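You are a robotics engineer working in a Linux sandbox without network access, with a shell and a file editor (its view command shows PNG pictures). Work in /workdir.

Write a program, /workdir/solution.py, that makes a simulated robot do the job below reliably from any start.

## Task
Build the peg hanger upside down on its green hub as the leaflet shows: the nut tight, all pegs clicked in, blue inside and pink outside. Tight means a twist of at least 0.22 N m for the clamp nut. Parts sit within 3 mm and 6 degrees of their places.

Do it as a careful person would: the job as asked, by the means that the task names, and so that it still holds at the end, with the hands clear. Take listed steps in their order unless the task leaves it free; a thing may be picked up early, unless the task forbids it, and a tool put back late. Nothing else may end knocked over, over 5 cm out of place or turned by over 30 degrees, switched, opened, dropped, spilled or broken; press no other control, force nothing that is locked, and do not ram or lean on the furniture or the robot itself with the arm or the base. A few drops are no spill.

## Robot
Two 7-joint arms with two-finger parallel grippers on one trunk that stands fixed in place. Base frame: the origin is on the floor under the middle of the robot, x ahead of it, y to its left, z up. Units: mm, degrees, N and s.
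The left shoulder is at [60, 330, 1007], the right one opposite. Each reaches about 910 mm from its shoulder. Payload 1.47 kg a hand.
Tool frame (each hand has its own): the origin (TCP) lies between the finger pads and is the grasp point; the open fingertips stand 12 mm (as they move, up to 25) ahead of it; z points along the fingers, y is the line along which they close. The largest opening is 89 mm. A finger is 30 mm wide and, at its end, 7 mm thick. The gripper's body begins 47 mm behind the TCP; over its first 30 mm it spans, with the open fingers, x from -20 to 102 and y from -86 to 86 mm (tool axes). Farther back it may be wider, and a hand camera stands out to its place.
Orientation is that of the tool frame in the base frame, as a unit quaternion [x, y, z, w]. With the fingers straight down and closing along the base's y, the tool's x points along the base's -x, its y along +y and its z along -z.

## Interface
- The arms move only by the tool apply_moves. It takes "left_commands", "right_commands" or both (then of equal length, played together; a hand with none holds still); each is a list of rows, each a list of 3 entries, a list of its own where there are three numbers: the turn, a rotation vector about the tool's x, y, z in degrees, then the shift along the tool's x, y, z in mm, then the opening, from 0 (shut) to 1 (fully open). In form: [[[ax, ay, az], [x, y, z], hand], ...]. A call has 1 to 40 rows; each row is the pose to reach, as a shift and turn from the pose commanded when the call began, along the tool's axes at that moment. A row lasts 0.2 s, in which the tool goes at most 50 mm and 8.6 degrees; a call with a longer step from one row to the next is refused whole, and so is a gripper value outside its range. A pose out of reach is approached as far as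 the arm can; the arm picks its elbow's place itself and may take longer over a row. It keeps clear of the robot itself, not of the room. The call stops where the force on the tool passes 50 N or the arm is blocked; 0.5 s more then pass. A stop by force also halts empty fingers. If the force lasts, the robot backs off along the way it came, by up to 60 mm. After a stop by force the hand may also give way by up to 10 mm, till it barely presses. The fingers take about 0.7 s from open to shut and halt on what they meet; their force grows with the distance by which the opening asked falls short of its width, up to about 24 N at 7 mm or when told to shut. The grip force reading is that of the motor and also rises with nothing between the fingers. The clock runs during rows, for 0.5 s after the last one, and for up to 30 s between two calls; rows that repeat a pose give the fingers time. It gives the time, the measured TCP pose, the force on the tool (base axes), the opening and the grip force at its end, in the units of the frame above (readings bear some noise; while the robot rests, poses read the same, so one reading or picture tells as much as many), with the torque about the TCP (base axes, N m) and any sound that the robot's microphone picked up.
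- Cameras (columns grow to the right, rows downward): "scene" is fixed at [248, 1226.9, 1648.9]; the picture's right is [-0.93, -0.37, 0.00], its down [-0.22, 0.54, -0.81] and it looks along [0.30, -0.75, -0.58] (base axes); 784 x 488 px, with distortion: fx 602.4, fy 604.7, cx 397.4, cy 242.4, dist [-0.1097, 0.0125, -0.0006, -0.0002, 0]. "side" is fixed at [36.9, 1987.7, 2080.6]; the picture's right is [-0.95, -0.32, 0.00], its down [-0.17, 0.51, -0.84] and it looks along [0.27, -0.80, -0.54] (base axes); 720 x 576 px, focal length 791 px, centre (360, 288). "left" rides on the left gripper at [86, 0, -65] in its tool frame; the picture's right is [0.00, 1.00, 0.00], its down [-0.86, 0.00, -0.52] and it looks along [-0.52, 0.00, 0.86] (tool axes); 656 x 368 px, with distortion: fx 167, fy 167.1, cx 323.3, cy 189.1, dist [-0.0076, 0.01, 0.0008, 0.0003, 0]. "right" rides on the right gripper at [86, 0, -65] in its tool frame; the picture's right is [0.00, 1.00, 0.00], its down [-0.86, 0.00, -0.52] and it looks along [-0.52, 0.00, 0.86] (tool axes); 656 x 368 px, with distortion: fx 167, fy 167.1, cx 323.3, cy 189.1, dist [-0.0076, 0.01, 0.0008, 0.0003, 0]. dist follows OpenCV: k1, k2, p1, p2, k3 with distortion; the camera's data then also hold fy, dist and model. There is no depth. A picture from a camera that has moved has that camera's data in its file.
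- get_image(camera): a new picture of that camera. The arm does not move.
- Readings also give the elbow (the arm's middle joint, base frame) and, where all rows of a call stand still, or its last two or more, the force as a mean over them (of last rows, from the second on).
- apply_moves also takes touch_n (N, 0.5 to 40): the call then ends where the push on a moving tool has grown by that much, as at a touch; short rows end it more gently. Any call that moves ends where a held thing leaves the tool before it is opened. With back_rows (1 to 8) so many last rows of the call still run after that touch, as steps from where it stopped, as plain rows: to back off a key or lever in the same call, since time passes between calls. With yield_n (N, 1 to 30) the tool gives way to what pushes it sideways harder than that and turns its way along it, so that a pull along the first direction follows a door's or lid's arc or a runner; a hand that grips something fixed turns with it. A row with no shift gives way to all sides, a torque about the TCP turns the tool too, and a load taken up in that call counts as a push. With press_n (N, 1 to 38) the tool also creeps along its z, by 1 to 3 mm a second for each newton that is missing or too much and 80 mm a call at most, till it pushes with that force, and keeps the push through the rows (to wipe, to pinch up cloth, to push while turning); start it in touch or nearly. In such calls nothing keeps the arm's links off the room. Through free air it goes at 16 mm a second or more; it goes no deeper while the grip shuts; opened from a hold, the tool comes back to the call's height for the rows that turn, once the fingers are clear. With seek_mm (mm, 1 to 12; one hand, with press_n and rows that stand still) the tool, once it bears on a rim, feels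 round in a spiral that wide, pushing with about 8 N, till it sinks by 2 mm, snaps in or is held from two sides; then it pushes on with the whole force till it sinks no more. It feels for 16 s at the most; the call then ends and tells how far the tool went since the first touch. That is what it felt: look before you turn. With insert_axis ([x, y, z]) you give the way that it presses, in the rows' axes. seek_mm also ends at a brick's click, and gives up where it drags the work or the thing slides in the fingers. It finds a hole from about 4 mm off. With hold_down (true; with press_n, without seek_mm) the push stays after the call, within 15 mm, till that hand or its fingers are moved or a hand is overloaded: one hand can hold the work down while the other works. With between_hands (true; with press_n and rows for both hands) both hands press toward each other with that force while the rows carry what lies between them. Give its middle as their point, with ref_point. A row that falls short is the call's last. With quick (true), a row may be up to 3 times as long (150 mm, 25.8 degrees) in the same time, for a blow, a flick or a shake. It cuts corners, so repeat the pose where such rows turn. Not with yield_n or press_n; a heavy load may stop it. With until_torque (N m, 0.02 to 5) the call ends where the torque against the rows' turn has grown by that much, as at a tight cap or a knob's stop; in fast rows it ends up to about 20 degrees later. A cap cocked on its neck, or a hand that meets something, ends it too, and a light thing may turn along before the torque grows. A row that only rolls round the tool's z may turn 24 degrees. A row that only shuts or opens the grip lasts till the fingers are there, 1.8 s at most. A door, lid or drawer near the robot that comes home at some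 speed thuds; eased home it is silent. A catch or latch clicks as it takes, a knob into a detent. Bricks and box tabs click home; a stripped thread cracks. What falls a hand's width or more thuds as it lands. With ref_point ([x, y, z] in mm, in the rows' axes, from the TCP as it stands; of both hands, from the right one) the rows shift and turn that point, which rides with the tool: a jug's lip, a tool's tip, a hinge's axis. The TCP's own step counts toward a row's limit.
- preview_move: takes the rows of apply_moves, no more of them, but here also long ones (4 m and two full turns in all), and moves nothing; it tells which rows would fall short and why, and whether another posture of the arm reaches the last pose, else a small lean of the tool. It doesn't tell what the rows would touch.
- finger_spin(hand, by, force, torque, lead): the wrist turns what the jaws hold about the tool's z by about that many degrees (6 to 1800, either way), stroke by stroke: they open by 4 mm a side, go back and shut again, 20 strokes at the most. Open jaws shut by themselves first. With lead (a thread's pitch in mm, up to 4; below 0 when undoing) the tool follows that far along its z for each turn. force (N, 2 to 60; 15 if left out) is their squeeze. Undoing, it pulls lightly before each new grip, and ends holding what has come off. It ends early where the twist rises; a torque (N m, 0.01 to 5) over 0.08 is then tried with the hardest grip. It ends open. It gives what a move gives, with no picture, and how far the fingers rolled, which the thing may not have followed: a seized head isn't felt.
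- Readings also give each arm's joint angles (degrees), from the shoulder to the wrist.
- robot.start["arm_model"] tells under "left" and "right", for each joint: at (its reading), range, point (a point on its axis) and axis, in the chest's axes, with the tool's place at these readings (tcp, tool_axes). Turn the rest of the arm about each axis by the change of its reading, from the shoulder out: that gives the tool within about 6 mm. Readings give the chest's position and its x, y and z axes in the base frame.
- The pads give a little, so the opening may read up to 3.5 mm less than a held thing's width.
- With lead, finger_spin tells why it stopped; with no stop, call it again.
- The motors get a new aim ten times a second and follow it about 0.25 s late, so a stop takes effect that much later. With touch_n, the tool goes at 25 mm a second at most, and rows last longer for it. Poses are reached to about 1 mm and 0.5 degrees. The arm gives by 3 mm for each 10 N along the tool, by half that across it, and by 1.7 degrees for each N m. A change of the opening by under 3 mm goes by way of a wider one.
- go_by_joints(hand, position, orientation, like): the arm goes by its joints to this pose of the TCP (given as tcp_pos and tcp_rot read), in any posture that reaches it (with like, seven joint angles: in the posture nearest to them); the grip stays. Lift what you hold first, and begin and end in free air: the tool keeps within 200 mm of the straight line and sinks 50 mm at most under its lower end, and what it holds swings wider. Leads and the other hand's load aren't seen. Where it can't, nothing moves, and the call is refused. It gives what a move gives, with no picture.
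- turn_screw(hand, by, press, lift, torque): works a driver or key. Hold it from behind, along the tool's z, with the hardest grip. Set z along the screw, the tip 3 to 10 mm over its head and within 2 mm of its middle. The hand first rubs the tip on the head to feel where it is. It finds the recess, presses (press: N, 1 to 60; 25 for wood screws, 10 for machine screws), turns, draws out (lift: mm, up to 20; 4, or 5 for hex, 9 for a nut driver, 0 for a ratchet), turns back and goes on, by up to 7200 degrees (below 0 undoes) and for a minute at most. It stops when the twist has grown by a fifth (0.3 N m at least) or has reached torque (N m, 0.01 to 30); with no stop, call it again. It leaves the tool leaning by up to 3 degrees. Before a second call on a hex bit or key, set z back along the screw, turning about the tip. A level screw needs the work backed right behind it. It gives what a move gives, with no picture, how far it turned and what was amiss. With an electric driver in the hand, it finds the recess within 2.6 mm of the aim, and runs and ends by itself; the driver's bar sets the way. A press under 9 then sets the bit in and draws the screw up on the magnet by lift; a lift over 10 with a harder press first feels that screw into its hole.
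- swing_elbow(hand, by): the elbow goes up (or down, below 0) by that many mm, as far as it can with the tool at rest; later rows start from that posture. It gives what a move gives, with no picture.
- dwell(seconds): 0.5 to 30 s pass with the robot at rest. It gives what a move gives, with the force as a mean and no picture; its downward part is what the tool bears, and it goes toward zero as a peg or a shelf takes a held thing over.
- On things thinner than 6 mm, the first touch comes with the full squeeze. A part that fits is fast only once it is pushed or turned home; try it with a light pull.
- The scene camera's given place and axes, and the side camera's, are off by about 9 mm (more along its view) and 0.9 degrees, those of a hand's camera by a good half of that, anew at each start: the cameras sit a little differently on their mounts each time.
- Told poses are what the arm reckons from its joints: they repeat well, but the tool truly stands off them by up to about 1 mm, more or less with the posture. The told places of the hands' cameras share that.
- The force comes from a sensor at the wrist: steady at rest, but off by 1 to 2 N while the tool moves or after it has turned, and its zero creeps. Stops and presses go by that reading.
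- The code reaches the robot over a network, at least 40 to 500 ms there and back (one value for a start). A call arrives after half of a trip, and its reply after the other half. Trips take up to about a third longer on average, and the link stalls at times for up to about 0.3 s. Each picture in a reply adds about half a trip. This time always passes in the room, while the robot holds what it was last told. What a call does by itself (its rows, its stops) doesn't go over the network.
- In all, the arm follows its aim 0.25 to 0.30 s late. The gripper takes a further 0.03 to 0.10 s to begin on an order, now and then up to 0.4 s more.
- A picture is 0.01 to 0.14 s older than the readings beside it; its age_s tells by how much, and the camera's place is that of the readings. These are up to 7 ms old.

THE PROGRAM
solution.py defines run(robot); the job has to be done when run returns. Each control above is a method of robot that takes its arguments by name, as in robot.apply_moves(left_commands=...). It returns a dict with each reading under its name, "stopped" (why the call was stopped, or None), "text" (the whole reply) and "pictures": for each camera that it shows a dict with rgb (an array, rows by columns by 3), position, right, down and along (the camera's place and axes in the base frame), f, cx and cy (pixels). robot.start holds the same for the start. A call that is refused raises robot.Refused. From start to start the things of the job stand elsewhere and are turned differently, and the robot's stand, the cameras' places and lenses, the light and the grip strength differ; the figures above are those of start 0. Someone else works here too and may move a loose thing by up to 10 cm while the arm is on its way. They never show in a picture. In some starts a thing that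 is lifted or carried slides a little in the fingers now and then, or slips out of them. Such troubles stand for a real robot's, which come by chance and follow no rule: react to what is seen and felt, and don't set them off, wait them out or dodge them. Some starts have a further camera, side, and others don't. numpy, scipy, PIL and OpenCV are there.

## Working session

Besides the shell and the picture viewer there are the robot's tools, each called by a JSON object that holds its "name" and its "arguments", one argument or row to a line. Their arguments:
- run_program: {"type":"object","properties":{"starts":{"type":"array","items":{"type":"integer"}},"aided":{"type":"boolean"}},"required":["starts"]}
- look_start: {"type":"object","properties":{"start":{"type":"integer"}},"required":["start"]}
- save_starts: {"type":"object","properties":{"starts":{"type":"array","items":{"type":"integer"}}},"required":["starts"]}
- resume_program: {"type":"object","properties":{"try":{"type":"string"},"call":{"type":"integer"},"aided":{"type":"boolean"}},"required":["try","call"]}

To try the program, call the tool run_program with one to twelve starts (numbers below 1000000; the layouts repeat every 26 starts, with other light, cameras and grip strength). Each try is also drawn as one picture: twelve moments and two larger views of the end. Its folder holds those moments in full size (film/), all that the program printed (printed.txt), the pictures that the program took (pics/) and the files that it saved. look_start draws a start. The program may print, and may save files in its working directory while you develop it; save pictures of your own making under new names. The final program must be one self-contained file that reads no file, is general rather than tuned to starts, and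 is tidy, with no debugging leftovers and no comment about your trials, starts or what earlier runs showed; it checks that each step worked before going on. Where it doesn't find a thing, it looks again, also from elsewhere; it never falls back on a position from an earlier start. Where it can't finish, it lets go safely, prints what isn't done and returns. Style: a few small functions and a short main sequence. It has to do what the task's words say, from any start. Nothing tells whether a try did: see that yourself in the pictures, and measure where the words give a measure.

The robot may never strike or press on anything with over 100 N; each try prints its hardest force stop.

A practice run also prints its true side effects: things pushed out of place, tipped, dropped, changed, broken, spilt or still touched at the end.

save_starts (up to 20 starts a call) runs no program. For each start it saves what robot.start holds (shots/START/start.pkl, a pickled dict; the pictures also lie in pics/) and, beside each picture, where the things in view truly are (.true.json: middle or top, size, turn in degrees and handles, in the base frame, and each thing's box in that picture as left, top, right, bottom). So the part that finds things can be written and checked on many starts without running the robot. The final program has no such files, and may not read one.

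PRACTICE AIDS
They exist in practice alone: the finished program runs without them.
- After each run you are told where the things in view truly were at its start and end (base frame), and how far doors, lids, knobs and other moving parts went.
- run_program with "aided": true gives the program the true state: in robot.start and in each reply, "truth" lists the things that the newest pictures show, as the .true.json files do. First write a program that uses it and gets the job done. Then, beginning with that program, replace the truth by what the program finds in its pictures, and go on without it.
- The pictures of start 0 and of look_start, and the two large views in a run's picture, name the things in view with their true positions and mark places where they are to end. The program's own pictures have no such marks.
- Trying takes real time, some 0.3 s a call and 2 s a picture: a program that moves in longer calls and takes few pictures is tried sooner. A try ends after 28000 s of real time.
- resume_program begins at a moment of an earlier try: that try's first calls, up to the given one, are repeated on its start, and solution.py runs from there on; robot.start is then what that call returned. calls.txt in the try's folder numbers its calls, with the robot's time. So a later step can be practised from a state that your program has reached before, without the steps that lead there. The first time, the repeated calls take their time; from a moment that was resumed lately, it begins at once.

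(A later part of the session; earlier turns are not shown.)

{"name": "run_program", "arguments": {
  "starts": [130,131,132,133,136,137,138,139,142,143,150,152]
}}

```text
start 130: the program ran to its end; ended at 1525 s after 801 calls; force stops 0; side effects: none; picture: runs/036_start130/film.png
truly, at the start (base frame, mm): hanger arm middle [537.0, 419.0, 727.0], turned 45.0 degrees; hanger arm middle [597.0, 323.0, 727.0], turned 175.0 degrees; hanger arm middle [500.0, 210.0, 727.0], turned 75.0 degrees; hanger arm middle [718.0, 401.0, 727.0], turned 175.0 degrees; hanger arm middle [779.0, 285.0, 727.0], turned 51.0 degrees; swivel peg middle [532.0, -185.0, 767.0], turned 0.0 degrees; swivel peg middle [580.0, -185.0, 767.0], turned 0.0 degrees; swivel peg middle [628.0, -245.0, 767.0], turned 0.0 degrees; swivel peg middle [676.0, -185.0, 767.0], turned 0.0 degrees; swivel peg middle [532.0, -245.0, 767.0], turned 0.0 degrees; swivel peg middle [724.0, -245.0, 767.0], turned 0.0 degrees; swivel peg middle [628.0, -185.0, 767.0], turned 0.0 degrees; swivel peg middle [724.0, -185.0, 767.0], turned 0.0 degrees; swivel peg middle [676.0, -245.0, 767.0], turned 0.0 degrees; swivel peg middle [580.0, -245.0, 767.0], turned 0.0 degrees; clamp nut middle [588.0, -83.0, 731.0], turned 47.0 degrees
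truly, at the end (base frame, mm): hanger arm middle [566.0, 154.0, 801.0], turned 145.0 degrees; hanger arm middle [736.0, 100.0, 801.0], turned 0.0 degrees; hanger arm middle [672.0, 11.0, 801.0], turned -71.0 degrees; hanger arm middle [671.0, 189.0, 801.0], turned 72.0 degrees; hanger arm middle [567.0, 44.0, 801.0], turned -143.0 degrees; swivel peg middle [673.0, 195.0, 840.0], turned 71.0 degrees; swivel peg middle [691.0, 251.0, 840.0], turned 72.0 degrees; swivel peg middle [674.0, 5.0, 840.0], turned 109.0 degrees; swivel peg middle [693.0, -50.0, 840.0], turned -71.0 degrees; swivel peg middle [742.0, 100.0, 840.0], turned 1.0 degrees; swivel peg middle [514.0, 191.0, 840.0], turned 144.0 degrees; swivel peg middle [561.0, 158.0, 840.0], turned 144.0 degrees; swivel peg middle [515.0, 6.0, 840.0], turned 36.0 degrees; swivel peg middle [562.0, 40.0, 840.0], turned 36.0 degrees; swivel peg middle [800.0, 100.0, 840.0], turned 0.0 degrees; clamp nut middle [643.0, 100.0, 817.0], turned 29.0 degrees
Looking again: a part slipped out of the fingers.
The peg hanger is built.

start 131: the program ran to its end; ended at 1334 s after 634 calls; force stops 0; side effects: none; picture: runs/036_start131/film.png
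truly, at the start (base frame, mm): hanger arm middle [475.0, 412.0, 727.0], turned 70.0 degrees; hanger arm middle [578.0, 201.0, 727.0], turned -100.0 degrees; hanger arm middle [622.0, 415.0, 727.0], turned 157.0 degrees; hanger arm middle [780.0, 361.0, 727.0], turned 108.0 degrees; hanger arm middle [753.0, 191.0, 727.0], turned -99.0 degrees; swivel peg middle [532.0, -235.0, 767.0], turned 0.0 degrees; swivel peg middle [580.0, -235.0, 767.0], turned 0.0 degrees; swivel peg middle [628.0, -295.0, 767.0], turned 0.0 degrees; swivel peg middle [676.0, -235.0, 767.0], turned 0.0 degrees; swivel peg middle [532.0, -295.0, 767.0], turned 0.0 degrees; swivel peg middle [724.0, -295.0, 767.0], turned 0.0 degrees; swivel peg middle [628.0, -235.0, 767.0], turned 0.0 degrees; swivel peg middle [724.0, -235.0, 767.0], turned 0.0 degrees; swivel peg middle [676.0, -295.0, 767.0], turned 0.0 degrees; swivel peg middle [580.0, -295.0, 767.0], turned 0.0 degrees; clamp nut middle [572.0, -91.0, 731.0], turned 21.0 degrees
truly, at the end (base frame, mm): hanger arm middle [671.0, -39.0, 801.0], turned -72.0 degrees; hanger arm middle [672.0, 138.0, 801.0], turned 72.0 degrees; hanger arm middle [567.0, 104.0, 801.0], turned 144.0 degrees; hanger arm middle [567.0, -5.0, 801.0], turned -144.0 degrees; hanger arm middle [736.0, 49.0, 801.0], turned 0.0 degrees; swivel peg middle [742.0, 49.0, 840.0], turned 0.0 degrees; swivel peg middle [800.0, 50.0, 840.0], turned 0.0 degrees; swivel peg middle [673.0, -45.0, 840.0], turned -72.0 degrees; swivel peg middle [691.0, -100.0, 840.0], turned -72.0 degrees; swivel peg middle [561.0, -9.0, 840.0], turned 35.0 degrees; swivel peg middle [515.0, 142.0, 840.0], turned 144.0 degrees; swivel peg middle [674.0, 144.0, 840.0], turned 72.0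 degrees; swivel peg middle [514.0, -43.0, 840.0], turned 35.0 degrees; swivel peg middle [562.0, 108.0, 840.0], turned 145.0 degrees; swivel peg middle [692.0, 199.0, 840.0], turned -109.0 degrees; clamp nut middle [643.0, 50.0, 817.0], turned 15.0 degrees
Looking again: the fingers didn't get hold of the blue peg.
The peg hanger is built.

start 132: the program ran to its end; ended at 1260 s after 577 calls; force stops 0; side effects: none; picture: runs/036_start132/film.png
truly, at the start (base frame, mm): hanger arm middle [378.0, 383.0, 727.0], turned 81.0 degrees; hanger arm middle [451.0, 348.0, 727.0], turned 94.0 degrees; hanger arm middle [501.0, 318.0, 727.0], turned -95.0 degrees; hanger arm middle [586.0, 280.0, 727.0], turned 97.0 degrees; hanger arm middle [479.0, 131.0, 727.0], turned 1.0 degrees; swivel peg middle [432.0, -285.0, 767.0], turned 0.0 degrees; swivel peg middle [480.0, -285.0, 767.0], turned 0.0 degrees; swivel peg middle [528.0, -345.0, 767.0], turned 0.0 degrees; swivel peg middle [576.0, -285.0, 767.0], turned 0.0 degrees; swivel peg middle [432.0, -345.0, 767.0], turned 0.0 degrees; swivel peg middle [624.0, -345.0, 767.0], turned 0.0 degrees; swivel peg middle [528.0, -285.0, 767.0], turned 0.0 degrees; swivel peg middle [624.0, -285.0, 767.0], turned 0.0 degrees; swivel peg middle [576.0, -345.0, 767.0], turned 0.0 degrees; swivel peg middle [480.0, -345.0, 767.0], turned 0.0 degrees; clamp nut middle [464.0, -173.0, 731.0], turned 25.0 degrees
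truly, at the end (base frame, mm): hanger arm middle [468.0, -55.0, 801.0], turned -144.0 degrees; hanger arm middle [572.0, -89.0, 801.0], turned -72.0 degrees; hanger arm middle [572.0, 90.0, 801.0], turned 72.0 degrees; hanger arm middle [637.0, 0.0, 801.0], turned 1.0 degrees; hanger arm middle [467.0, 55.0, 801.0], turned 144.0 degrees; swivel peg middle [574.0, -95.0, 840.0], turned -73.0 degrees; swivel peg middle [701.0, 1.0, 840.0], turned 180.0 degrees; swivel peg middle [643.0, 0.0, 840.0], turned 0.0 degrees; swivel peg middle [592.0, -150.0, 840.0], turned -72.0 degrees; swivel peg middle [462.0, 59.0, 840.0], turned 144.0 degrees; swivel peg middle [415.0, 93.0, 840.0], turned 144.0 degrees; swivel peg middle [462.0, -58.0, 840.0], turned 36.0 degrees; swivel peg middle [416.0, -93.0, 840.0], turned 36.0 degrees; swivel peg middle [574.0, 96.0, 840.0], turned 71.0 degrees; swivel peg middle [592.0, 151.0, 840.0], turned -108.0 degrees; clamp nut middle [543.0, 0.0, 817.0], turned 9.0 degrees
The peg hanger is built.

start 133: the program ran to its end; ended at 4045 s after 1626 calls; force stops 0; side effects: none; picture: runs/036_start133/film.png
truly, at the start (base frame, mm): hanger arm middle [339.0, 467.0, 727.0], turned 19.0 degrees; hanger arm middle [399.0, 168.0, 727.0], turned 178.0 degrees; hanger arm middle [380.0, 262.0, 727.0], turned -6.0 degrees; hanger arm middle [562.0, 181.0, 727.0], turned 37.0 degrees; hanger arm middle [491.0, 327.0, 727.0], turned -97.0 degrees; swivel peg middle [332.0, -235.0, 767.0], turned 0.0 degrees; swivel peg middle [380.0, -235.0, 767.0], turned 0.0 degrees; swivel peg middle [428.0, -295.0, 767.0], turned 0.0 degrees; swivel peg middle [476.0, -235.0, 767.0], turned 0.0 degrees; swivel peg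 middle [332.0, -295.0, 767.0], turned 0.0 degrees; swivel peg middle [524.0, -295.0, 767.0], turned 0.0 degrees; swivel peg middle [428.0, -235.0, 767.0], turned 0.0 degrees; swivel peg middle [524.0, -235.0, 767.0], turned 0.0 degrees; swivel peg middle [476.0, -295.0, 767.0], turned 0.0 degrees; swivel peg middle [380.0, -295.0, 767.0], turned 0.0 degrees; clamp nut middle [693.0, 9.0, 731.0], turned -32.0 degrees
truly, at the end (base frame, mm): hanger arm middle [339.0, 467.0, 727.0], turned 19.0 degrees; hanger arm middle [363.0, -129.0, 727.0], turned 40.0 degrees; hanger arm middle [380.0, 262.0, 727.0], turned -6.0 degrees; hanger arm middle [370.0, -123.0, 741.0], turned -133.0 degrees; hanger arm middle [491.0, 327.0, 727.0], turned -97.0 degrees; swivel peg middle [332.0, -235.0, 767.0], turned 0.0 degrees; swivel peg middle [380.0, -235.0, 767.0], turned 0.0 degrees; swivel peg middle [428.0, -295.0, 767.0], turned 0.0 degrees; swivel peg middle [476.0, -235.0, 767.0], turned 0.0 degrees; swivel peg middle [332.0, -295.0, 767.0], turned 0.0 degrees; swivel peg middle [524.0, -295.0, 767.0], turned 0.0 degrees; swivel peg middle [428.0, -235.0, 767.0], turned 0.0 degrees; swivel peg middle [524.0, -235.0, 767.0], turned 0.0 degrees; swivel peg middle [476.0, -295.0, 767.0], turned 0.0 degrees; swivel peg middle [380.0, -295.0, 767.0], turned 0.0 degrees; clamp nut middle [693.0, 9.0, 731.0], turned -32.0 degrees
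Looking again: the fingers met something on their way down.
Looking again: the fingers met something on their way down.
Looking again: the hanger arm doesn't go into its place.
Looking again: the hanger arm doesn't go into its place.
While putting a part down: there is no room to put the hanger arm down.
Stopped: a hanger arm couldn't be fitted. Not fitted: 5 x hanger arm, 1 x clamp nut, 5 x blue peg, 5 x pink peg
While putting a part down: there is no room to put the hanger arm down.

start 136: the program ran to its end; ended at 1705 s after 998 calls; force stops 0; side effects: none; picture: runs/036_start136/film.png
truly, at the start (base frame, mm): hanger arm middle [500.0, 424.0, 727.0], turned -81.0 degrees; hanger arm middle [308.0, 273.0, 727.0], turned -84.0 degrees; hanger arm middle [455.0, 182.0, 727.0], turned -96.0 degrees; hanger arm middle [639.0, 44.0, 727.0], turned 27.0 degrees; hanger arm middle [634.0, 177.0, 727.0], turned 40.0 degrees; swivel peg middle [382.0, -285.0, 767.0], turned 0.0 degrees; swivel peg middle [430.0, -285.0, 767.0], turned 0.0 degrees; swivel peg middle [478.0, -345.0, 767.0], turned 0.0 degrees; swivel peg middle [526.0, -285.0, 767.0], turned 0.0 degrees; swivel peg middle [382.0, -345.0, 767.0], turned 0.0 degrees; swivel peg middle [574.0, -345.0, 767.0], turned 0.0 degrees; swivel peg middle [478.0, -285.0, 767.0], turned 0.0 degrees; swivel peg middle [574.0, -285.0, 767.0], turned 0.0 degrees; swivel peg middle [526.0, -345.0, 767.0], turned 0.0 degrees; swivel peg middle [430.0, -345.0, 767.0], turned 0.0 degrees; clamp nut middle [420.0, -158.0, 731.0], turned -88.0 degrees
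truly, at the end (base frame, mm): hanger arm middle [587.0, -1.0, 801.0], turned 0.0 degrees; hanger arm middle [418.0, 55.0, 801.0], turned 144.0 degrees; hanger arm middle [523.0, 89.0, 801.0], turned 72.0 degrees; hanger arm middle [520.0, -89.0, 801.0], turned -73.0 degrees; hanger arm middle [418.0, -55.0, 801.0], turned -144.0 degrees; swivel peg middle [412.0, 59.0, 840.0], turned -37.0 degrees; swivel peg middle [539.0, -151.0, 840.0], turned -72.0 degrees; swivel peg middle [522.0, -95.0, 840.0], turned -72.0 degrees; swivel peg middle [651.0, -1.0, 840.0], turned 0.0 degrees; swivel peg middle [525.0, 95.0, 840.0], turned 72.0 degrees; swivel peg middle [366.0, 93.0, 840.0], turned 143.0 degrees; swivel peg middle [593.0, -1.0, 840.0], turned 0.0 degrees; swivel peg middle [543.0, 150.0, 840.0], turned 72.0 degrees; swivel peg middle [412.0, -59.0, 840.0], turned 37.0 degrees; swivel peg middle [365.0, -93.0, 840.0], turned 36.0 degrees; clamp nut middle [493.0, 0.0, 817.0], turned -102.0 degrees
Looking again: a part slipped out of the fingers.
Looking again: the fingers didn't get hold of the blue peg.
The peg hanger is built.

start 137: the program ran to its end; ended at 1280 s after 651 calls; force stops 0; side effects: none; picture: runs/036_start137/film.png
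truly, at the start (base frame, mm): hanger arm middle [608.0, 346.0, 727.0], turned -7.0 degrees; hanger arm middle [869.0, 300.0, 727.0], turned 87.0 degrees; hanger arm middle [611.0, 167.0, 727.0], turned -60.0 degrees; hanger arm middle [732.0, 339.0, 727.0], turned 91.0 degrees; hanger arm middle [806.0, 216.0, 727.0], turned 77.0 degrees; swivel peg middle [582.0, -285.0, 767.0], turned 0.0 degrees; swivel peg middle [630.0, -285.0, 767.0], turned 0.0 degrees; swivel peg middle [678.0, -345.0, 767.0], turned 0.0 degrees; swivel peg middle [726.0, -285.0, 767.0], turned 0.0 degrees; swivel peg middle [582.0, -345.0, 767.0], turned 0.0 degrees; swivel peg middle [774.0, -345.0, 767.0], turned 0.0 degrees; swivel peg middle [678.0, -285.0, 767.0], turned 0.0 degrees; swivel peg middle [774.0, -285.0, 767.0], turned 0.0 degrees; swivel peg middle [726.0, -345.0, 767.0], turned 0.0 degrees; swivel peg middle [630.0, -345.0, 767.0], turned 0.0 degrees; clamp nut middle [573.0, 21.0, 731.0], turned 97.0 degrees
truly, at the end (base frame, mm): hanger arm middle [787.0, 0.0, 801.0], turned 0.0 degrees; hanger arm middle [722.0, -89.0, 801.0], turned -72.0 degrees; hanger arm middle [618.0, 54.0, 801.0], turned 144.0 degrees; hanger arm middle [722.0, 89.0, 801.0], turned 72.0 degrees; hanger arm middle [618.0, -55.0, 801.0], turned -143.0 degrees; swivel peg middle [724.0, 95.0, 840.0], turned 72.0 degrees; swivel peg middle [741.0, 151.0, 840.0], turned 72.0 degrees; swivel peg middle [724.0, -95.0, 840.0], turned -72.0 degrees; swivel peg middle [742.0, -151.0, 840.0], turned -72.0 degrees; swivel peg middle [793.0, 0.0, 840.0], turned -1.0 degrees; swivel peg middle [566.0, -93.0, 840.0], turned -143.0 degrees; swivel peg middle [613.0, 58.0, 840.0], turned 144.0 degrees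; swivel peg middle [851.0, -1.0, 840.0], turned -1.0 degrees; swivel peg middle [613.0, -59.0, 840.0], turned 37.0 degrees; swivel peg middle [565.0, 92.0, 840.0], turned 144.0 degrees; clamp nut middle [693.0, 0.0, 817.0], turned 63.0 degrees
The peg hanger is built.

start 138: the program ran to its end; ended at 1301 s after 706 calls; force stops 0; side effects: none; picture: runs/036_start138/film.png
truly, at the start (base frame, mm): hanger arm middle [449.0, 212.0, 727.0], turned -154.0 degrees; hanger arm middle [405.0, 415.0, 727.0], turned -61.0 degrees; hanger arm middle [501.0, 368.0, 727.0], turned 94.0 degrees; hanger arm middle [607.0, 423.0, 727.0], turned 166.0 degrees; hanger arm middle [636.0, 268.0, 727.0], turned 91.0 degrees; swivel peg middle [432.0, -235.0, 767.0], turned 0.0 degrees; swivel peg middle [480.0, -235.0, 767.0], turned 0.0 degrees; swivel peg middle [528.0, -295.0, 767.0], turned 0.0 degrees; swivel peg middle [576.0, -235.0, 767.0], turned 0.0 degrees; swivel peg middle [432.0, -295.0, 767.0], turned 0.0 degrees; swivel peg middle [624.0, -295.0, 767.0], turned 0.0 degrees; swivel peg middle [528.0, -235.0, 767.0], turned 0.0 degrees; swivel peg middle [624.0, -235.0, 767.0], turned 0.0 degrees; swivel peg middle [576.0, -295.0, 767.0], turned 0.0 degrees; swivel peg middle [480.0, -295.0, 767.0], turned 0.0 degrees; clamp nut middle [430.0, -125.0, 731.0], turned -44.0 degrees
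truly, at the end (base frame, mm): hanger arm middle [572.0, -39.0, 801.0], turned -72.0 degrees; hanger arm middle [571.0, 139.0, 801.0], turned 73.0 degrees; hanger arm middle [636.0, 51.0, 801.0], turned 0.0 degrees; hanger arm middle [467.0, 105.0, 801.0], turned 144.0 degrees; hanger arm middle [467.0, -5.0, 801.0], turned -143.0 degrees; swivel peg middle [461.0, 109.0, 840.0], turned -34.0 degrees; swivel peg middle [700.0, 51.0, 840.0], turned 0.0 degrees; swivel peg middle [573.0, 145.0, 840.0], turned 72.0 degrees; swivel peg middle [415.0, -44.0, 840.0], turned 36.0 degrees; swivel peg middle [642.0, 51.0, 840.0], turned 0.0 degrees; swivel peg middle [592.0, -100.0, 840.0], turned -71.0 degrees; swivel peg middle [462.0, -9.0, 840.0], turned 36.0 degrees; swivel peg middle [414.0, 142.0, 840.0], turned 144.0 degrees; swivel peg middle [574.0, -45.0, 840.0], turned -72.0 degrees; swivel peg middle [589.0, 201.0, 840.0], turned -107.0 degrees; clamp nut middle [543.0, 50.0, 817.0], turned -49.0 degrees
Looking again: a part slipped out of the fingers.
The peg hanger is built.

start 139: the program ran to its end; ended at 1150 s after 626 calls; force stops 0; side effects: none; picture: runs/036_start139/film.png
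truly, at the start (base frame, mm): hanger arm middle [481.0, 486.0, 727.0], turned 85.0 degrees; hanger arm middle [582.0, 330.0, 727.0], turned -177.0 degrees; hanger arm middle [561.0, 465.0, 727.0], turned 72.0 degrees; hanger arm middle [662.0, 517.0, 727.0], turned 98.0 degrees; hanger arm middle [767.0, 410.0, 727.0], turned -81.0 degrees; swivel peg middle [532.0, -135.0, 767.0], turned 0.0 degrees; swivel peg middle [580.0, -135.0, 767.0], turned 0.0 degrees; swivel peg middle [628.0, -195.0, 767.0], turned 0.0 degrees; swivel peg middle [676.0, -135.0, 767.0], turned 0.0 degrees; swivel peg middle [532.0, -195.0, 767.0], turned 0.0 degrees; swivel peg middle [724.0, -195.0, 767.0], turned 0.0 degrees; swivel peg middle [628.0, -135.0, 767.0], turned 0.0 degrees; swivel peg middle [724.0, -135.0, 767.0], turned 0.0 degrees; swivel peg middle [676.0, -195.0, 767.0], turned 0.0 degrees; swivel peg middle [580.0, -195.0, 767.0], turned 0.0 degrees; clamp nut middle [610.0, 33.0, 731.0], turned 153.0 degrees
truly, at the end (base frame, mm): hanger arm middle [672.0, 62.0, 801.0], turned -72.0 degrees; hanger arm middle [568.0, 96.0, 801.0], turned -144.0 degrees; hanger arm middle [673.0, 239.0, 801.0], turned 72.0 degrees; hanger arm middle [737.0, 149.0, 801.0], turned 0.0 degrees; hanger arm middle [568.0, 206.0, 801.0], turned 144.0 degrees; swivel peg middle [674.0, 56.0, 840.0], turned -72.0 degrees; swivel peg middle [692.0, 301.0, 840.0], turned 73.0 degrees; swivel peg middle [563.0, 210.0, 840.0], turned 145.0 degrees; swivel peg middle [516.0, 244.0, 840.0], turned 144.0 degrees; swivel peg middle [675.0, 246.0, 840.0], turned 73.0 degrees; swivel peg middle [515.0, 58.0, 840.0], turned 36.0 degrees; swivel peg middle [743.0, 149.0, 840.0], turned 0.0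 degrees; swivel peg middle [692.0, 1.0, 840.0], turned 108.0 degrees; swivel peg middle [562.0, 92.0, 840.0], turned 36.0 degrees; swivel peg middle [801.0, 149.0, 840.0], turned 0.0 degrees; clamp nut middle [643.0, 150.0, 817.0], turned 54.0 degrees
The peg hanger is built.

start 142: the program ran to its end; ended at 1648 s after 832 calls; force stops 0; side effects: none; picture: runs/036_start142/film.png
truly, at the start (base frame, mm): hanger arm middle [476.0, 253.0, 727.0], turned 97.0 degrees; hanger arm middle [733.0, 113.0, 727.0], turned 76.0 degrees; hanger arm middle [471.0, 488.0, 727.0], turned -102.0 degrees; hanger arm middle [609.0, 190.0, 727.0], turned -22.0 degrees; hanger arm middle [679.0, 347.0, 727.0], turned -44.0 degrees; swivel peg middle [532.0, -235.0, 767.0], turned 0.0 degrees; swivel peg middle [580.0, -235.0, 767.0], turned 0.0 degrees; swivel peg middle [628.0, -295.0, 767.0], turned 0.0 degrees; swivel peg middle [676.0, -235.0, 767.0], turned 0.0 degrees; swivel peg middle [532.0, -295.0, 767.0], turned 0.0 degrees; swivel peg middle [724.0, -295.0, 767.0], turned 0.0 degrees; swivel peg middle [628.0, -235.0, 767.0], turned 0.0 degrees; swivel peg middle [724.0, -235.0, 767.0], turned 0.0 degrees; swivel peg middle [676.0, -295.0, 767.0], turned 0.0 degrees; swivel peg middle [580.0, -295.0, 767.0], turned 0.0 degrees; clamp nut middle [615.0, -120.0, 731.0], turned 47.0 degrees
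truly, at the end (base frame, mm): hanger arm middle [568.0, 105.0, 801.0], turned 144.0 degrees; hanger arm middle [672.0, 139.0, 801.0], turned 72.0 degrees; hanger arm middle [568.0, -5.0, 801.0], turned -143.0 degrees; hanger arm middle [737.0, 51.0, 801.0], turned 1.0 degrees; hanger arm middle [673.0, -39.0, 801.0], turned -72.0 degrees; swivel peg middle [674.0, 145.0, 840.0], turned 73.0 degrees; swivel peg middle [801.0, 51.0, 840.0], turned 0.0 degrees; swivel peg middle [563.0, 108.0, 840.0], turned 145.0 degrees; swivel peg middle [693.0, -100.0, 840.0], turned -72.0 degrees; swivel peg middle [563.0, -9.0, 840.0], turned 37.0 degrees; swivel peg middle [516.0, 142.0, 840.0], turned 145.0 degrees; swivel peg middle [675.0, -45.0, 840.0], turned -71.0 degrees; swivel peg middle [517.0, -44.0, 840.0], turned 35.0 degrees; swivel peg middle [743.0, 51.0, 840.0], turned 2.0 degrees; swivel peg middle [692.0, 201.0, 840.0], turned -108.0 degrees; clamp nut middle [643.0, 50.0, 817.0], turned 32.0 degrees
Looking again: a hanger arm isn't in its place.
The peg hanger is built.

start 143: the program ran to its end; ended at 1344 s after 618 calls; force stops 0; side effects: none; picture: runs/036_start143/film.png
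truly, at the start (base frame, mm): hanger arm middle [530.0, 357.0, 727.0], turned 120.0 degrees; hanger arm middle [771.0, 404.0, 727.0], turned 93.0 degrees; hanger arm middle [613.0, 464.0, 727.0], turned 91.0 degrees; hanger arm middle [670.0, 496.0, 727.0], turned 92.0 degrees; hanger arm middle [720.0, 459.0, 727.0], turned 84.0 degrees; swivel peg middle [532.0, -135.0, 767.0], turned 0.0 degrees; swivel peg middle [580.0, -135.0, 767.0], turned 0.0 degrees; swivel peg middle [628.0, -195.0, 767.0], turned 0.0 degrees; swivel peg middle [676.0, -135.0, 767.0], turned 0.0 degrees; swivel peg middle [532.0, -195.0, 767.0], turned 0.0 degrees; swivel peg middle [724.0, -195.0, 767.0], turned 0.0 degrees; swivel peg middle [628.0, -135.0, 767.0], turned 0.0 degrees; swivel peg middle [724.0, -135.0, 767.0], turned 0.0 degrees; swivel peg middle [676.0, -195.0, 767.0], turned 0.0 degrees; swivel peg middle [580.0, -195.0, 767.0], turned 0.0 degrees; clamp nut middle [572.0, -345.0, 731.0], turned -118.0 degrees
truly, at the end (base frame, mm): hanger arm middle [672.0, 61.0, 801.0], turned -72.0 degrees; hanger arm middle [567.0, 204.0, 801.0], turned 145.0 degrees; hanger arm middle [568.0, 95.0, 801.0], turned -144.0 degrees; hanger arm middle [673.0, 239.0, 801.0], turned 72.0 degrees; hanger arm middle [737.0, 150.0, 801.0], turned 1.0 degrees; swivel peg middle [562.0, 208.0, 840.0], turned 144.0 degrees; swivel peg middle [693.0, 300.0, 840.0], turned 72.0 degrees; swivel peg middle [675.0, 245.0, 840.0], turned 72.0 degrees; swivel peg middle [514.0, 242.0, 840.0], turned 144.0 degrees; swivel peg middle [674.0, 55.0, 840.0], turned -71.0 degrees; swivel peg middle [516.0, 57.0, 840.0], turned 36.0 degrees; swivel peg middle [743.0, 150.0, 840.0], turned 1.0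 degrees; swivel peg middle [692.0, 0.0, 840.0], turned 108.0 degrees; swivel peg middle [563.0, 91.0, 840.0], turned 36.0 degrees; swivel peg middle [801.0, 150.0, 840.0], turned 1.0 degrees; clamp nut middle [643.0, 150.0, 817.0], turned -133.0 degrees
The peg hanger is built.

start 150: the program ran to its end; ended at 1194 s after 616 calls; force stops 0; side effects: none; picture: runs/036_start150/film.png
truly, at the start (base frame, mm): hanger arm middle [563.0, 252.0, 727.0], turned 51.0 degrees; hanger arm middle [694.0, 343.0, 727.0], turned 66.0 degrees; hanger arm middle [862.0, 359.0, 727.0], turned -89.0 degrees; hanger arm middle [578.0, 521.0, 727.0], turned 146.0 degrees; hanger arm middle [780.0, 312.0, 727.0], turned -105.0 degrees; swivel peg middle [582.0, -185.0, 767.0], turned 0.0 degrees; swivel peg middle [630.0, -185.0, 767.0], turned 0.0 degrees; swivel peg middle [678.0, -245.0, 767.0], turned 0.0 degrees; swivel peg middle [726.0, -185.0, 767.0], turned 0.0 degrees; swivel peg middle [582.0, -245.0, 767.0], turned 0.0 degrees; swivel peg middle [774.0, -245.0, 767.0], turned 0.0 degrees; swivel peg middle [678.0, -185.0, 767.0], turned 0.0 degrees; swivel peg middle [774.0, -185.0, 767.0], turned 0.0 degrees; swivel peg middle [726.0, -245.0, 767.0], turned 0.0 degrees; swivel peg middle [630.0, -245.0, 767.0], turned 0.0 degrees; clamp nut middle [575.0, -76.0, 731.0], turned -91.0 degrees
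truly, at the end (base frame, mm): hanger arm middle [617.0, 155.0, 801.0], turned 144.0 degrees; hanger arm middle [786.0, 99.0, 801.0], turned 0.0 degrees; hanger arm middle [617.0, 46.0, 801.0], turned -145.0 degrees; hanger arm middle [722.0, 12.0, 801.0], turned -71.0 degrees; hanger arm middle [722.0, 189.0, 801.0], turned 72.0 degrees; swivel peg middle [724.0, 195.0, 840.0], turned 72.0 degrees; swivel peg middle [630.0, -185.0, 767.0], turned 0.0 degrees; swivel peg middle [612.0, 159.0, 840.0], turned -36.0 degrees; swivel peg middle [726.0, -185.0, 767.0], turned 0.0 degrees; swivel peg middle [724.0, 5.0, 840.0], turned -71.0 degrees; swivel peg middle [727.0, -245.0, 767.0], turned -154.0 degrees; swivel peg middle [792.0, 99.0, 840.0], turned 0.0 degrees; swivel peg middle [774.0, -185.0, 767.0], turned 0.0 degrees; swivel peg middle [611.0, 42.0, 840.0], turned 35.0 degrees; swivel peg middle [630.0, -245.0, 767.0], turned 0.0 degrees; clamp nut middle [693.0, 100.0, 817.0], turned -94.0 degrees
Stopped: a pink peg couldn't be fitted. Not fitted: 5 x pink peg

start 152: the program ran to its end; ended at 1254 s after 629 calls; force stops 0; side effects: none; picture: runs/036_start152/film.png
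truly, at the start (base frame, mm): hanger arm middle [588.0, 280.0, 727.0], turned 49.0 degrees; hanger arm middle [708.0, 125.0, 727.0], turned -82.0 degrees; hanger arm middle [712.0, 340.0, 727.0], turned 80.0 degrees; hanger arm middle [815.0, 259.0, 727.0], turned -60.0 degrees; hanger arm middle [823.0, -139.0, 727.0], turned -124.0 degrees; swivel peg middle [582.0, -335.0, 767.0], turned 0.0 degrees; swivel peg middle [630.0, -335.0, 767.0], turned 0.0 degrees; swivel peg middle [678.0, -395.0, 767.0], turned 0.0 degrees; swivel peg middle [726.0, -335.0, 767.0], turned 0.0 degrees; swivel peg middle [582.0, -395.0, 767.0], turned 0.0 degrees; swivel peg middle [774.0, -395.0, 767.0], turned 0.0 degrees; swivel peg middle [678.0, -335.0, 767.0], turned 0.0 degrees; swivel peg middle [774.0, -335.0, 767.0], turned 0.0 degrees; swivel peg middle [726.0, -395.0, 767.0], turned 0.0 degrees; swivel peg middle [630.0, -395.0, 767.0], turned 0.0 degrees; clamp nut middle [544.0, -29.0, 731.0], turned -120.0 degrees
truly, at the end (base frame, mm): hanger arm middle [722.0, 39.0, 801.0], turned 72.0 degrees; hanger arm middle [617.0, -104.0, 801.0], turned -144.0 degrees; hanger arm middle [618.0, 7.0, 801.0], turned 143.0 degrees; hanger arm middle [787.0, -51.0, 801.0], turned -1.0 degrees; hanger arm middle [722.0, -138.0, 801.0], turned -72.0 degrees; swivel peg middle [724.0, 45.0, 840.0], turned 72.0 degrees; swivel peg middle [851.0, -52.0, 840.0], turned -1.0 degrees; swivel peg middle [724.0, -145.0, 840.0], turned -72.0 degrees; swivel peg middle [742.0, -200.0, 840.0], turned -71.0 degrees; swivel peg middle [612.0, -108.0, 840.0], turned -143.0 degrees; swivel peg middle [565.0, -143.0, 840.0], turned -144.0 degrees; swivel peg middle [793.0, -51.0, 840.0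], turned -1.0 degrees; swivel peg middle [567.0, 46.0, 840.0], turned 144.0 degrees; swivel peg middle [613.0, 11.0, 840.0], turned 144.0 degrees; swivel peg middle [742.0, 101.0, 840.0], turned 71.0 degrees; clamp nut middle [693.0, -49.0, 817.0], turned -165.0 degrees
The peg hanger is built.
```

```bash
cd /workdir; grep -n "#" runs/036_start133/trace.txt | cut -c1-330 | head -90
```

```text
176:   # coarse arm 0.77 
191:   # fits [(0.4, 0), (0.3, 0), (0.2, 2), (0.2, 1), (0.2, 1), (0.2, 0)] [0.02, 0.0, 0.41, 0.04, 0.0]
192:   # fits [(4.4, 0), (3.7, 0), (3.2, 3), (2.8, 3), (2.0, 3), (1.6, 0)] [0.69, 0.44, 0.58, 0.91, 0.88]
193:   # fits [(4.3, 0), (3.1, 3), (2.8, 0), (2.3, 3), (2.0, 3), (1.7, 0)] [0.69, 0.4, 0.58, 0.92, 0.89]
194:   # merits 0.82 [0.39, 4.35, 4.35] [array([563., 172., 711.]), array([491., 328., 727.]), array([491., 328., 727.])]
195:   # fine 0.82 True rest 0 
196:   # coarse arm 0.72 
213:   # fits [(0.8, 3), (0.8, 2), (0.8, 2), (0.8, 1), (0.8, 0), (0.8, 0)] [0.07, 0.01, 0.89, 0.02, 0.02]
214:   # fits [(4.1, 0), (2.9, 3), (2.3, 3), (1.6, 3), (1.6, 0), (1.5, 0)] [0.48, 0.62, 1.0, 0.91, 0.09]
215:   # fits [(4.1, 0), (3.4, 0), (2.9, 3), (2.4, 3), (1.5, 0), (1.4, 3)] [0.48, 0.61, 1.0, 0.91, 0.09]
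216:   # merits 0.82 [0.82, 4.13, 4.12] [array([343., 468., 713.]), array([339., 468., 727.]), array([339., 468., 727.])]
217:   # fine 0.82 True rest 0 
218:   # coarse arm 0.68 
235:   # fits [(3.3, 0), (2.9, 0), (2.5, 3), (2.3, 3), (1.4, 3), (1.4, 2)] [0.45, 0.35, 0.82, 0.8, 0.86]
236:   # fits [(3.3, 0), (2.4, 3), (1.8, 3), (1.6, 0), (1.4, 3), (1.2, 0)] [0.5, 0.36, 0.82, 0.8, 0.86]
237:   # merits 0.77 [3.34, 3.31] [array([399., 169., 728.]), array([399., 169., 728.])]
238:   # fine 0.77 True rest 0 
239:   # coarse arm 0.61 
256:   # fits [(4.2, 0), (4.2, 0), (3.2, 3), (2.9, 3), (1.7, 3), (1.6, 0)] [0.46, 0.53, 1.0, 0.91, 0.1]
257:   # fits [(4.2, 0), (4.0, 0), (3.1, 3), (2.6, 3), (1.7, 3), (1.6, 0)] [0.48, 0.52, 1.0, 0.91, 0.16]
258:   # merits 0.81 [4.21, 4.18] [array([380., 263., 727.]), array([380., 263., 727.])]
259:   # fine 0.81 True rest 0 
260:   # coarse nut 0.65 
279:   # fits [(1.9, 0), (1.9, 0), (0.8, 1), (0.8, 1)] [0.73, 0.95, 0.98, 0.96, 0.65]
280:   # fits [(0.3, 0), (0.3, 0), (0.2, 1), (0.1, 1)] [0.16, 0.02, 0.02, 0.02, 0.15]
281:   # merits 0.85 [1.91, 0.0] [array([693.,  10., 728.]), array([675.,  -1., 720.])]
282:   # fine 0.85 True rest 0 
283:   # coarse blue 0.48 
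301:   # fits [(0.2, 0), (0.2, 0), (0.0, 2), (0.0, 1)] [0.0, 0.09, 0.08, 0.39, 0.0]
302:   # fits [(0.5, 0), (0.5, 0), (0.3, 1), (0.3, 1)] [0.48, 0.43, 0.28, 0.41, 0.42]
303:   # fits [(0.2, 3), (0.2, 1), (0.1, 3), (0.1, 1)] [0.13, 0.05, 0.1, 0.14, 0.04]
304:   # merits 0.46 [0.24, 0.5, 0.0] [array([ 454., -293.,  760.]), array([ 332., -290.,  761.]), array([ 332., -267.,  759.])]
305:   # fine 0.46 True rest 0 
306:   # coarse blue 0.29 
323:   # fits [(0.1, 0), (0.1, 0), (-0.1, 2), (-0.1, 2)] [0.0, 0.0, 0.0, 0.0, 0.1]
324:   # fits [(0.4, 0), (0.3, 0), (0.1, 3), (0.1, 1)] [0.3, 0.16, 0.41, 0.16, 0.3]
325:   # fits [(0.6, 0), (0.6, 0), (0.4, 1), (0.4, 1)] [0.53, 0.61, 0.11, 0.47, 0.59]
326:   # merits 0.41 [0.0, 0.38, 0.62] [array([ 332., -286.,  753.]), array([ 413., -236.,  764.]), array([ 332., -236.,  777.])]
327:   # fine 0.41 True rest 0 
328:   # coarse blue 0.11 
349:   # fits [(0.5, 0), (0.4, 0), (0.2, 1), (0.1, 2)] [0.06, 0.3, 0.5, 0.2, 0.21]
350:   # fits [(0.1, 0), (0.1, 0), (-0.1, 3), (-0.1, 1)] [0.0, 0.0, 0.0, 0.0, 0.17]
351:   # merits 0.39 [0.45, 0.0] [array([ 430., -243.,  759.]), array([ 461., -284.,  746.])]
352:   # fine 0.39 True rest 0 
353:   # coarse pink 0.13 
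372:   # fits [(0.5, 0), (0.5, 0), (0.3, 1), (0.2, 1)] [0.3, 0.32, 0.47, 0.31, 0.36]
373:   # fits [(0.5, 0), (0.5, 0), (0.3, 2), (0.2, 1)] [0.43, 0.24, 0.27, 0.5, 0.3]
374:   # merits 0.36 [0.49, 0.55] [array([ 514., -286.,  762.]), array([ 474., -237.,  763.])]
375:   # fine 0.36 True rest 0 
376:   # coarse pink 0.07 
377:   # survey 400 MB [442.98, 50.65, 778.43, 0.0, 0.0, 0.13] [array([-4. ,  0.1, -0.7, -0.4,  0.6, -0.2]), array([ 1.4,  9.3, 20.1, -0.2, -0.6,  0.3])] 
379:   # PLAN arm rest 0 cost 0 left at [465.4 167.3 722.1] grip [52.   0.   2.5] tilt 0 side 180 slant [-0. -0.  0.] exit [-17.3  10.    0. ] drawn 0 goal [420.7  66.8 778.4 144.1]
386:   # last look arm [-1.66, -0.04, -0.0, 0.0, 0.0, -0.09] [0.58, 0.0, 0.94, 1.0] 1 
388:   # TROUBLE the fingers met something on their way down
491:   # coarse arm 0.78 
506:   # fits [(0.9, 2), (0.8, 1), (0.7, 3), (0.7, 0), (0.6, 3), (0.6, 0)] [0.01, 0.02, 0.87, 0.33, 0.24]
507:   # fits [(4.0, 0), (2.7, 3), (2.5, 3), (2.3, 0), (1.6, 3), (1.6, 0)] [0.48, 0.49, 1.0, 0.89, 0.1]
508:   # fits [(4.0, 0), (3.5, 0), (2.8, 3), (2.2, 3), (1.6, 3), (1.5, 0)] [0.48, 0.5, 1.0, 0.89, 0.1]
509:   # merits 0.81 [0.86, 4.03, 4.01] [array([331., 463., 718.]), array([339., 467., 727.]), array([339., 467., 727.])]
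510:   # fine 0.81 True rest 0 
511:   # coarse arm 0.76 
528:   # fits [(0.5, 3), (0.4, 1), (0.4, 0), (0.3, 2), (0.3, 2), (0.3, 1)] [0.0, 0.0, 0.46, 0.11, 0.0]
529:   # fits [(0.7, 3), (0.7, 1), (0.6, 3), (0.6, 2), (0.6, 2), (0.5, 3)] [0.47, 0.07, 0.01, 0.08, 0.56]
530:   # fits [(0.8, 0), (0.7, 0), (0.5, 1), (0.4, 3), (0.4, 2), (0.4, 1)] [0.0, 0.31, 0.0, 0.0, 0.0]
531:   # fits [(4.4, 0), (3.8, 0), (3.2, 3), (2.9, 3), (1.9, 3), (1.8, 3)] [0.96, 0.5, 0.58, 0.54, 0.9]
532:   # fits [(4.4, 0), (3.9, 0), (3.2, 3), (2.9, 3), (1.9, 3), (1.7, 3)] [0.94, 0.48, 0.58, 0.59, 0.9]
533:   # merits 0.82 [0.45, 0.7, 0.83, 4.36, 4.37] [array([559., 169., 713.]), array([494., 327., 717.]), array([369., 163., 711.]), array([491., 328., 727.]), array([491., 328., 727.])]
534:   # fine 0.82 True rest 0 
535:   # coarse arm 0.76 
552:   # fits [(3.5, 0), (3.2, 0), (2.6, 3), (2.5, 3), (1.5, 3), (1.4, 3)] [0.42, 0.35, 0.83, 0.78, 0.9]
553:   # fits [(3.5, 0), (3.0, 0), (2.6, 3), (2.4, 3), (1.5, 3), (1.4, 3)] [0.42, 0.35, 0.84, 0.78, 0.9]
554:   # merits 0.78 [3.54, 3.53] [array([399., 169., 728.]), array([399., 169., 728.])]
555:   # fine 0.78 True rest 0 
556:   # coarse arm 0.67 
573:   # fits [(0.1, 2), (0.1, 2), (0.1, 0), (0.1, 0), (0.1, 0), (0.1, 0)] [0.0, 0.0, 0.0, 0.0, 0.0]
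574:   # fits [(0.2, 1), (0.1, 2), (0.1, 2), (0.1, 1), (0.1, 0), (0.1, 0)] [0.08, 0.0, 0.0, 0.0, 0.0]
575:   # fits [(3.9, 0), (3.7, 0), (2.9, 3), (2.7, 3), (1.6, 3), (1.6, 0)] [0.39, 0.52, 0.99, 0.91, 0.04]
576:   # fits [(3.9, 0), (3.2, 0), (2.9, 3), (2.6, 3), (1.7, 3), (1.6, 3)] [0.37, 0.52, 0.99, 0.91, 0.04]
577:   # merits 0.81 [0.0, 0.0, 3.92, 3.9] [array([401., 167., 711.]), array([496., 335., 709.]), array([380., 263., 727.]), array([380., 263., 727.])]
578:   # fine 0.81 True rest 0 
579:   # coarse arm 0.57 
598:   # fits [(3.9, 0), (3.3, 0), (2.9, 3), (2.7, 3), (1.6, 3), (1.5, 3)] [0.48, 0.37, 0.71, 0.54, 0.79]
599:   # fits [(3.9, 0), (2.5, 3), (1.7, 3), (1.6, 3), (1.4, 0), (1.2, 3)] [0.52, 0.4, 0.63, 0.5, 0.8]
600:   # merits 0.81 [3.9, 3.87] [array([562., 182., 727.]), array([562., 182., 727.])]
601:   # fine 0.81 True rest 0 
602:   # coarse nut 0.65 
621:   # fits [(1.9, 0), (1.8, 0), (0.8, 1), (0.8, 1)] [0.77, 0.88, 1.0, 0.93, 0.55]
622:   # fits [(0.4, 0), (0.4, 0), (0.2, 1), (0.2, 1)] [0.03, 0.05, 0.05, 0.36, 0.07]
623:   # merits 0.85 [1.86, 0.35] [array([693.,  10., 728.]), array([682.,   3., 721.])]
624:   # fine 0.85 True rest 0 
```

```bash
cd /workdir; grep -n "#" runs/036_start150/trace.txt | cut -c1-330 | tail -45; tail -60 runs/036_start150/trace.txt | cut -c1-260
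```

```text
528:   # in hand blue 
529:   # socket [-1.51, 0.07, -0.0, 0.0, 0.0, 0.0] [1.0] [-8.11, -5.85, 25.0]
535:   # sits blue 1 [-0.14, -0.28, -0.0, 0.0, 0.0, -2.5] [0.7] False 
550:   # sits blue 3 [-0.26, 0.05, -0.0, 0.0, 0.0, -2.5] [0.56] False 
551:   # sits blue 3 [0.38, 0.74, -0.0, 0.0, 0.0, -2.5] [0.57] False 
552:   # sits blue 3 [1.46, 1.0, -0.0, 0.0, 0.0, -0.0] [0.64] False 
553:   # sits blue 3 [1.93, -0.59, -0.0, 0.0, 0.0, 2.5] [0.6] False 
554:   # sits blue 3 [-0.44, 1.52, -0.0, 0.0, 0.0, 2.5] [0.59] False 
572:   # sits arm 3 [2.34, 0.68, 0.07, 0.0, 0.0, 0.31] [0.38, 0.0, 0.0, 0.0] 0 
573:   # sits arm 3 [-1.64, -1.02, 0.13, 0.0, 0.0, 0.17] [0.45, 0.0, 0.0, 0.94] 0 
574:   # sits arm 3 [1.05, -0.14, -0.22, 0.0, 0.0, 0.14] [0.44, 0.0, 0.0, 1.0] 1 
575:   # sits arm 3 [0.38, 1.63, -0.7, 0.0, 0.0, -0.36] [0.4, 0.0, 0.0, 0.62] 0 
576:   # sits arm 3 [2.44, -1.23, -0.45, 0.0, 0.0, 0.24] [0.38, 0.0, 0.0, 0.06] 0 
577:   # skew [1.64, 2.01, 0.34, 2.61, 1.95]
578:   # straighten left [91.66, 0.0, 13.65] [0.23, -0.71, -0.67]
602:   # sits arm 3 [-0.08, -0.39, 0.63, 0.0, 0.0, -0.85] [0.37, 0.0, 0.0, 0.06] 0 
603:   # sits arm 3 [1.36, 1.31, -0.03, 0.0, 0.0, -0.44] [0.49, 0.0, 0.0, 0.88] 0 
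604:   # sits arm 3 [-0.05, -0.13, 2.85, 0.0, 0.0, -0.45] [0.43, 0.0, 0.0, 0.88] 0 
605:   # sits arm 3 [-1.77, -1.77, 0.27, 0.0, 0.0, 1.2] [0.41, 0.0, 0.0, 0.19] 0 
606:   # sits arm 3 [-0.07, -0.63, 1.66, 0.0, 0.0, -0.35] [0.41, 0.0, 0.0, 0.62] 0 
607:   # skew [1.64, 1.15, 1.27, 0.0, 1.41]
608:   # PLAN pink rest 0 cost 1 right at [ 776.1 -244.2  727.5] grip [ 0.  0. 54.] tilt 8 side 0 slant [-0.  0.  0.] exit [0. 0. 0.] drawn 0 goal None
617:   # last look pink [-0.06, 0.47, 0.0, 0.0, 0.0, -0.0] [0.51] False 
626:   # in hand pink 
631:   # PLAN pink rest 0 cost 0 right at [ 727.8 -244.4  727.5] grip [ 0.  0. 54.] tilt 0 side 0 slant [-0. -0. -0.] exit [0. 0. 0.] drawn 0 goal None
636:   # last look pink [0.03, -1.2, 0.0, 0.0, 0.0, -0.0] [0.9] False 
643:   # in hand pink 
648:   # PLAN pink rest 0 cost 0 right at [ 727.8 -244.4  727.5] grip [ 0.  0. 54.] tilt 0 side 0 slant [-0. -0. -0.] exit [0. 0. 0.] drawn 0 goal None
652:   # last look pink [0.07, -0.04, 0.0, 0.0, 0.0, -0.0] [0.87] False 
659:   # in hand pink 
664:   # PLAN pink rest 0 cost 0 right at [ 727.8 -244.4  727.5] grip [ 0.  0. 54.] tilt 0 side 0 slant [-0. -0. -0.] exit [0. 0. 0.] drawn 0 goal None
668:   # last look pink [-0.02, -0.05, 0.0, 0.0, 0.0, -0.0] [0.9] False 
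675:   # in hand pink 
679:   # PLAN pink rest 0 cost 0 right at [ 727.8 -244.4  727.5] grip [ 0.  0. 54.] tilt 0 side 0 slant [-0. -0. -0.] exit [0. 0. 0.] drawn 0 goal None
683:   # last look pink [0.14, -0.09, 0.0, 0.0, 0.0, -0.0] [0.82] False 
690:   # in hand pink 
694:   # PLAN pink rest 0 cost 0 right at [ 727.8 -244.4  727.5] grip [ 0.  0. 54.] tilt 0 side 0 slant [-0. -0. -0.] exit [0. 0. 0.] drawn 0 goal None
698:   # last look pink [-0.02, -0.45, 0.0, 0.0, 0.0, -0.0] [0.9] False 
705:   # in hand pink 
709:   # PLAN pink rest 0 cost 0 right at [ 727.8 -244.4  727.5] grip [ 0.  0. 54.] tilt 0 side 0 slant [-0. -0. -0.] exit [0. 0. 0.] drawn 0 goal None
713:   # last look pink [-0.05, -0.28, 0.0, 0.0, 0.0, -0.0] [0.84] False 
720:   # in hand pink 
724:   # PLAN pink rest 0 cost 0 right at [ 727.8 -244.4  727.5] grip [ 0.  0. 54.] tilt 0 side 0 slant [-0. -0. -0.] exit [0. 0. 0.] drawn 0 goal None
728:   # last look pink [0.13, -0.16, 0.0, 0.0, 0.0, -0.0] [0.92] False 
735:   # in hand pink 
567 1100.8 apply r 15r {'touch_n': 5} [727.6, -243.8, 781.4] F [-0.1, 0.4, 0.0] w 26.0  
568 1101.8 apply r 1r  [727.7, -243.8, 781.6] F [-0.1, 0.1, 0.3] w 12.0  
569 1104.7 apply r 11r  [727.2, -243.9, 861.6] F [-0.2, 0.1, -0.1] w 12.0  
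570 1106.7 go_by r   [727.8, -244.0, 861.9] F [0.0, 0.0, 0.3] w 12.0  cpu 1.2
571 1110.0 apply r 13r {'touch_n': 8} [728.3, -245.1, 801.3] F [0.5, 0.1, -0.2] w 12.0  
572 pic right 92 
   # in hand pink 
573 1113.4 apply r 14r {'touch_n': 3} [728.1, -244.1, 781.7] F [-0.1, -0.2, 0.0] w 12.0 ['stopped in row 13 (right hand): TOUCH'] 
574 1114.5 apply r 1r  [728.1, -244.2, 781.7] F [-0.1, -0.1, 0.1] w 26.0  
575 1115.9 apply r 4r  [728.3, -243.9, 836.9] F [-0.3, 0.2, 0.0] w 26.0  
   # PLAN pink rest 0 cost 0 right at [ 727.8 -244.4  727.5] grip [ 0.  0. 54.] tilt 0 side 0 slant [-0. -0. -0.] exit [0. 0. 0.] drawn 0 goal None
576 1118.4 go_by r   [727.6, -244.8, 860.7] F [-0.3, -0.1, -0.2] w 26.0  cpu 1.6
577 1119.6 apply r 2r  [728.1, -243.9, 841.8] F [0.1, -0.3, -0.1] w 26.0  
578 pic right 93 
   # last look pink [-0.02, -0.45, 0.0, 0.0, 0.0, -0.0] [0.9] False 
579 1123.9 apply r 17r {'touch_n': 5} [727.8, -244.2, 781.3] F [0.2, 0.0, 0.0] w 26.0  
580 1125.0 apply r 1r  [727.6, -244.2, 782.4] F [-0.1, 0.2, -0.1] w 12.0  
581 1127.8 apply r 11r  [727.6, -244.5, 861.8] F [-0.4, -0.3, -0.2] w 12.0  
582 1129.8 go_by r   [727.6, -244.5, 862.3] F [-0.1, -0.1, -0.5] w 12.0  cpu 1.1
583 1132.9 apply r 12r {'touch_n': 8} [727.7, -244.7, 802.2] F [0.0, 0.1, 0.0] w 12.0  
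584 pic right 94 
   # in hand pink 
585 1136.5 apply r 14r {'touch_n': 3} [727.6, -244.2, 781.8] F [-0.2, -0.3, 0.3] w 12.0 ['stopped in row 14 (right hand): TOUCH'] 
586 1137.5 apply r 1r  [727.6, -244.3, 781.8] F [-0.2, -0.3, 0.1] w 26.0  
587 1139.0 apply r 4r  [727.7, -244.4, 836.9] F [0.1, 0.2, -0.6] w 26.3  
   # PLAN pink rest 0 cost 0 right at [ 727.8 -244.4  727.5] grip [ 0.  0. 54.] tilt 0 side 0 slant [-0. -0. -0.] exit [0. 0. 0.] drawn 0 goal None
588 1141.5 go_by r   [727.8, -244.5, 859.7] F [0.2, 0.0, -0.4] w 26.0  cpu 1.6
589 1142.7 apply r 3r  [727.7, -244.9, 843.3] F [0.0, -0.3, 0.1] w 26.0  
590 pic right 95 
   # last look pink [-0.05, -0.28, 0.0, 0.0, 0.0, -0.0] [0.84] False 
591 1146.8 apply r 16r {'touch_n': 5} [728.1, -244.2, 781.5] F [0.2, 0.6, 0.1] w 26.0  
592 1148.0 apply r 1r  [728.2, -244.1, 781.3] F [0.1, 0.7, 0.2] w 12.0  
593 1150.9 apply r 11r  [727.8, -244.5, 861.5] F [0.3, 0.3, -0.3] w 12.0  
594 1152.9 go_by r   [727.9, -244.5, 861.6] F [0.3, 0.3, -0.2] w 12.0  cpu 1.1
595 1156.2 apply r 13r {'touch_n': 8} [728.7, -244.3, 800.9] F [0.0, 0.0, -0.1] w 12.0  
596 pic right 96 
   # in hand pink 
597 1159.7 apply r 14r {'touch_n': 3} [728.2, -244.4, 781.2] F [-0.1, 0.2, -0.2] w 12.0 ['stopped in row 14 (right hand): TOUCH'] 
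598 1160.7 apply r 1r  [728.2, -244.5, 781.1] F [-0.1, 0.1, -0.5] w 26.0  
599 1162.2 apply r 4r  [728.4, -244.1, 836.9] F [0.0, 0.0, -0.3] w 26.3  
   # PLAN pink rest 0 cost 0 right at [ 727.8 -244.4  727.5] grip [ 0.  0. 54.] tilt 0 side 0 slant [-0. -0. -0.] exit [0. 0. 0.] drawn 0 goal None
600 1164.8 go_by r   [727.4, -244.4, 861.3] F [-0.3, 0.3, -0.2] w 26.0  cpu 1.7
601 1166.1 apply r 3r  [728.4, -244.7, 841.7] F [0.5, -0.2, 0.0] w 26.3  
602 pic right 97 
   # last look pink [0.13, -0.16, 0.0, 0.0, 0.0, -0.0] [0.92] False 
603 1170.4 apply r 17r {'touch_n': 5} [727.9, -244.0, 781.4] F [-0.1, 0.3, 0.0] w 26.0  
604 1171.7 apply r 1r  [726.8, -244.2, 781.5] F [0.0, -0.2, -0.1] w 12.0  
605 1174.5 apply r 11r  [728.5, -244.4, 861.7] F [-0.1, 0.3, -0.3] w 12.0  
606 1176.5 go_by r   [727.2, -245.0, 861.4] F [-0.1, -0.2, -0.3] w 12.0  cpu 1.1
607 1179.6 apply r 12r {'touch_n': 8} [727.6, -245.2, 801.3] F [0.1, 0.0, 0.3] w 12.0  
608 pic right 98 
   # in hand pink 
609 1183.2 apply r 14r {'touch_n': 3} [726.9, -243.7, 781.2] F [-0.1, 0.0, 0.3] w 12.0 ['stopped in row 14 (right hand): TOUCH'] 
610 1184.2 apply r 1r  [727.2, -245.0, 781.1] F [-0.1, -0.1, 0.0] w 26.0  
611 1185.7 apply r 4r  [726.6, -243.8, 835.6] F [-0.1, 0.2, -0.4] w 26.0  
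612 1186.8 apply r 1r  [727.0, -243.9, 851.1] F [-0.1, 0.0, 0.5] w 26.0  
613 1188.7 go_by r   [668.7, -365.4, 945.5] F [0.1, 0.0, -0.2] w 26.0  
614 1190.5 go_by r   [569.9, -456.3, 1013.9] F [0.0, -0.3, -0.1] w 26.0  
615 1192.3 go_by r   [449.8, -507.9, 1052.1] F [0.0, -0.1, -0.7] w 26.0  
616 1194.1 go_by r   [329.9, -520.4, 1056.4] F [-0.1, 0.2, -0.5] w 26.0  
```

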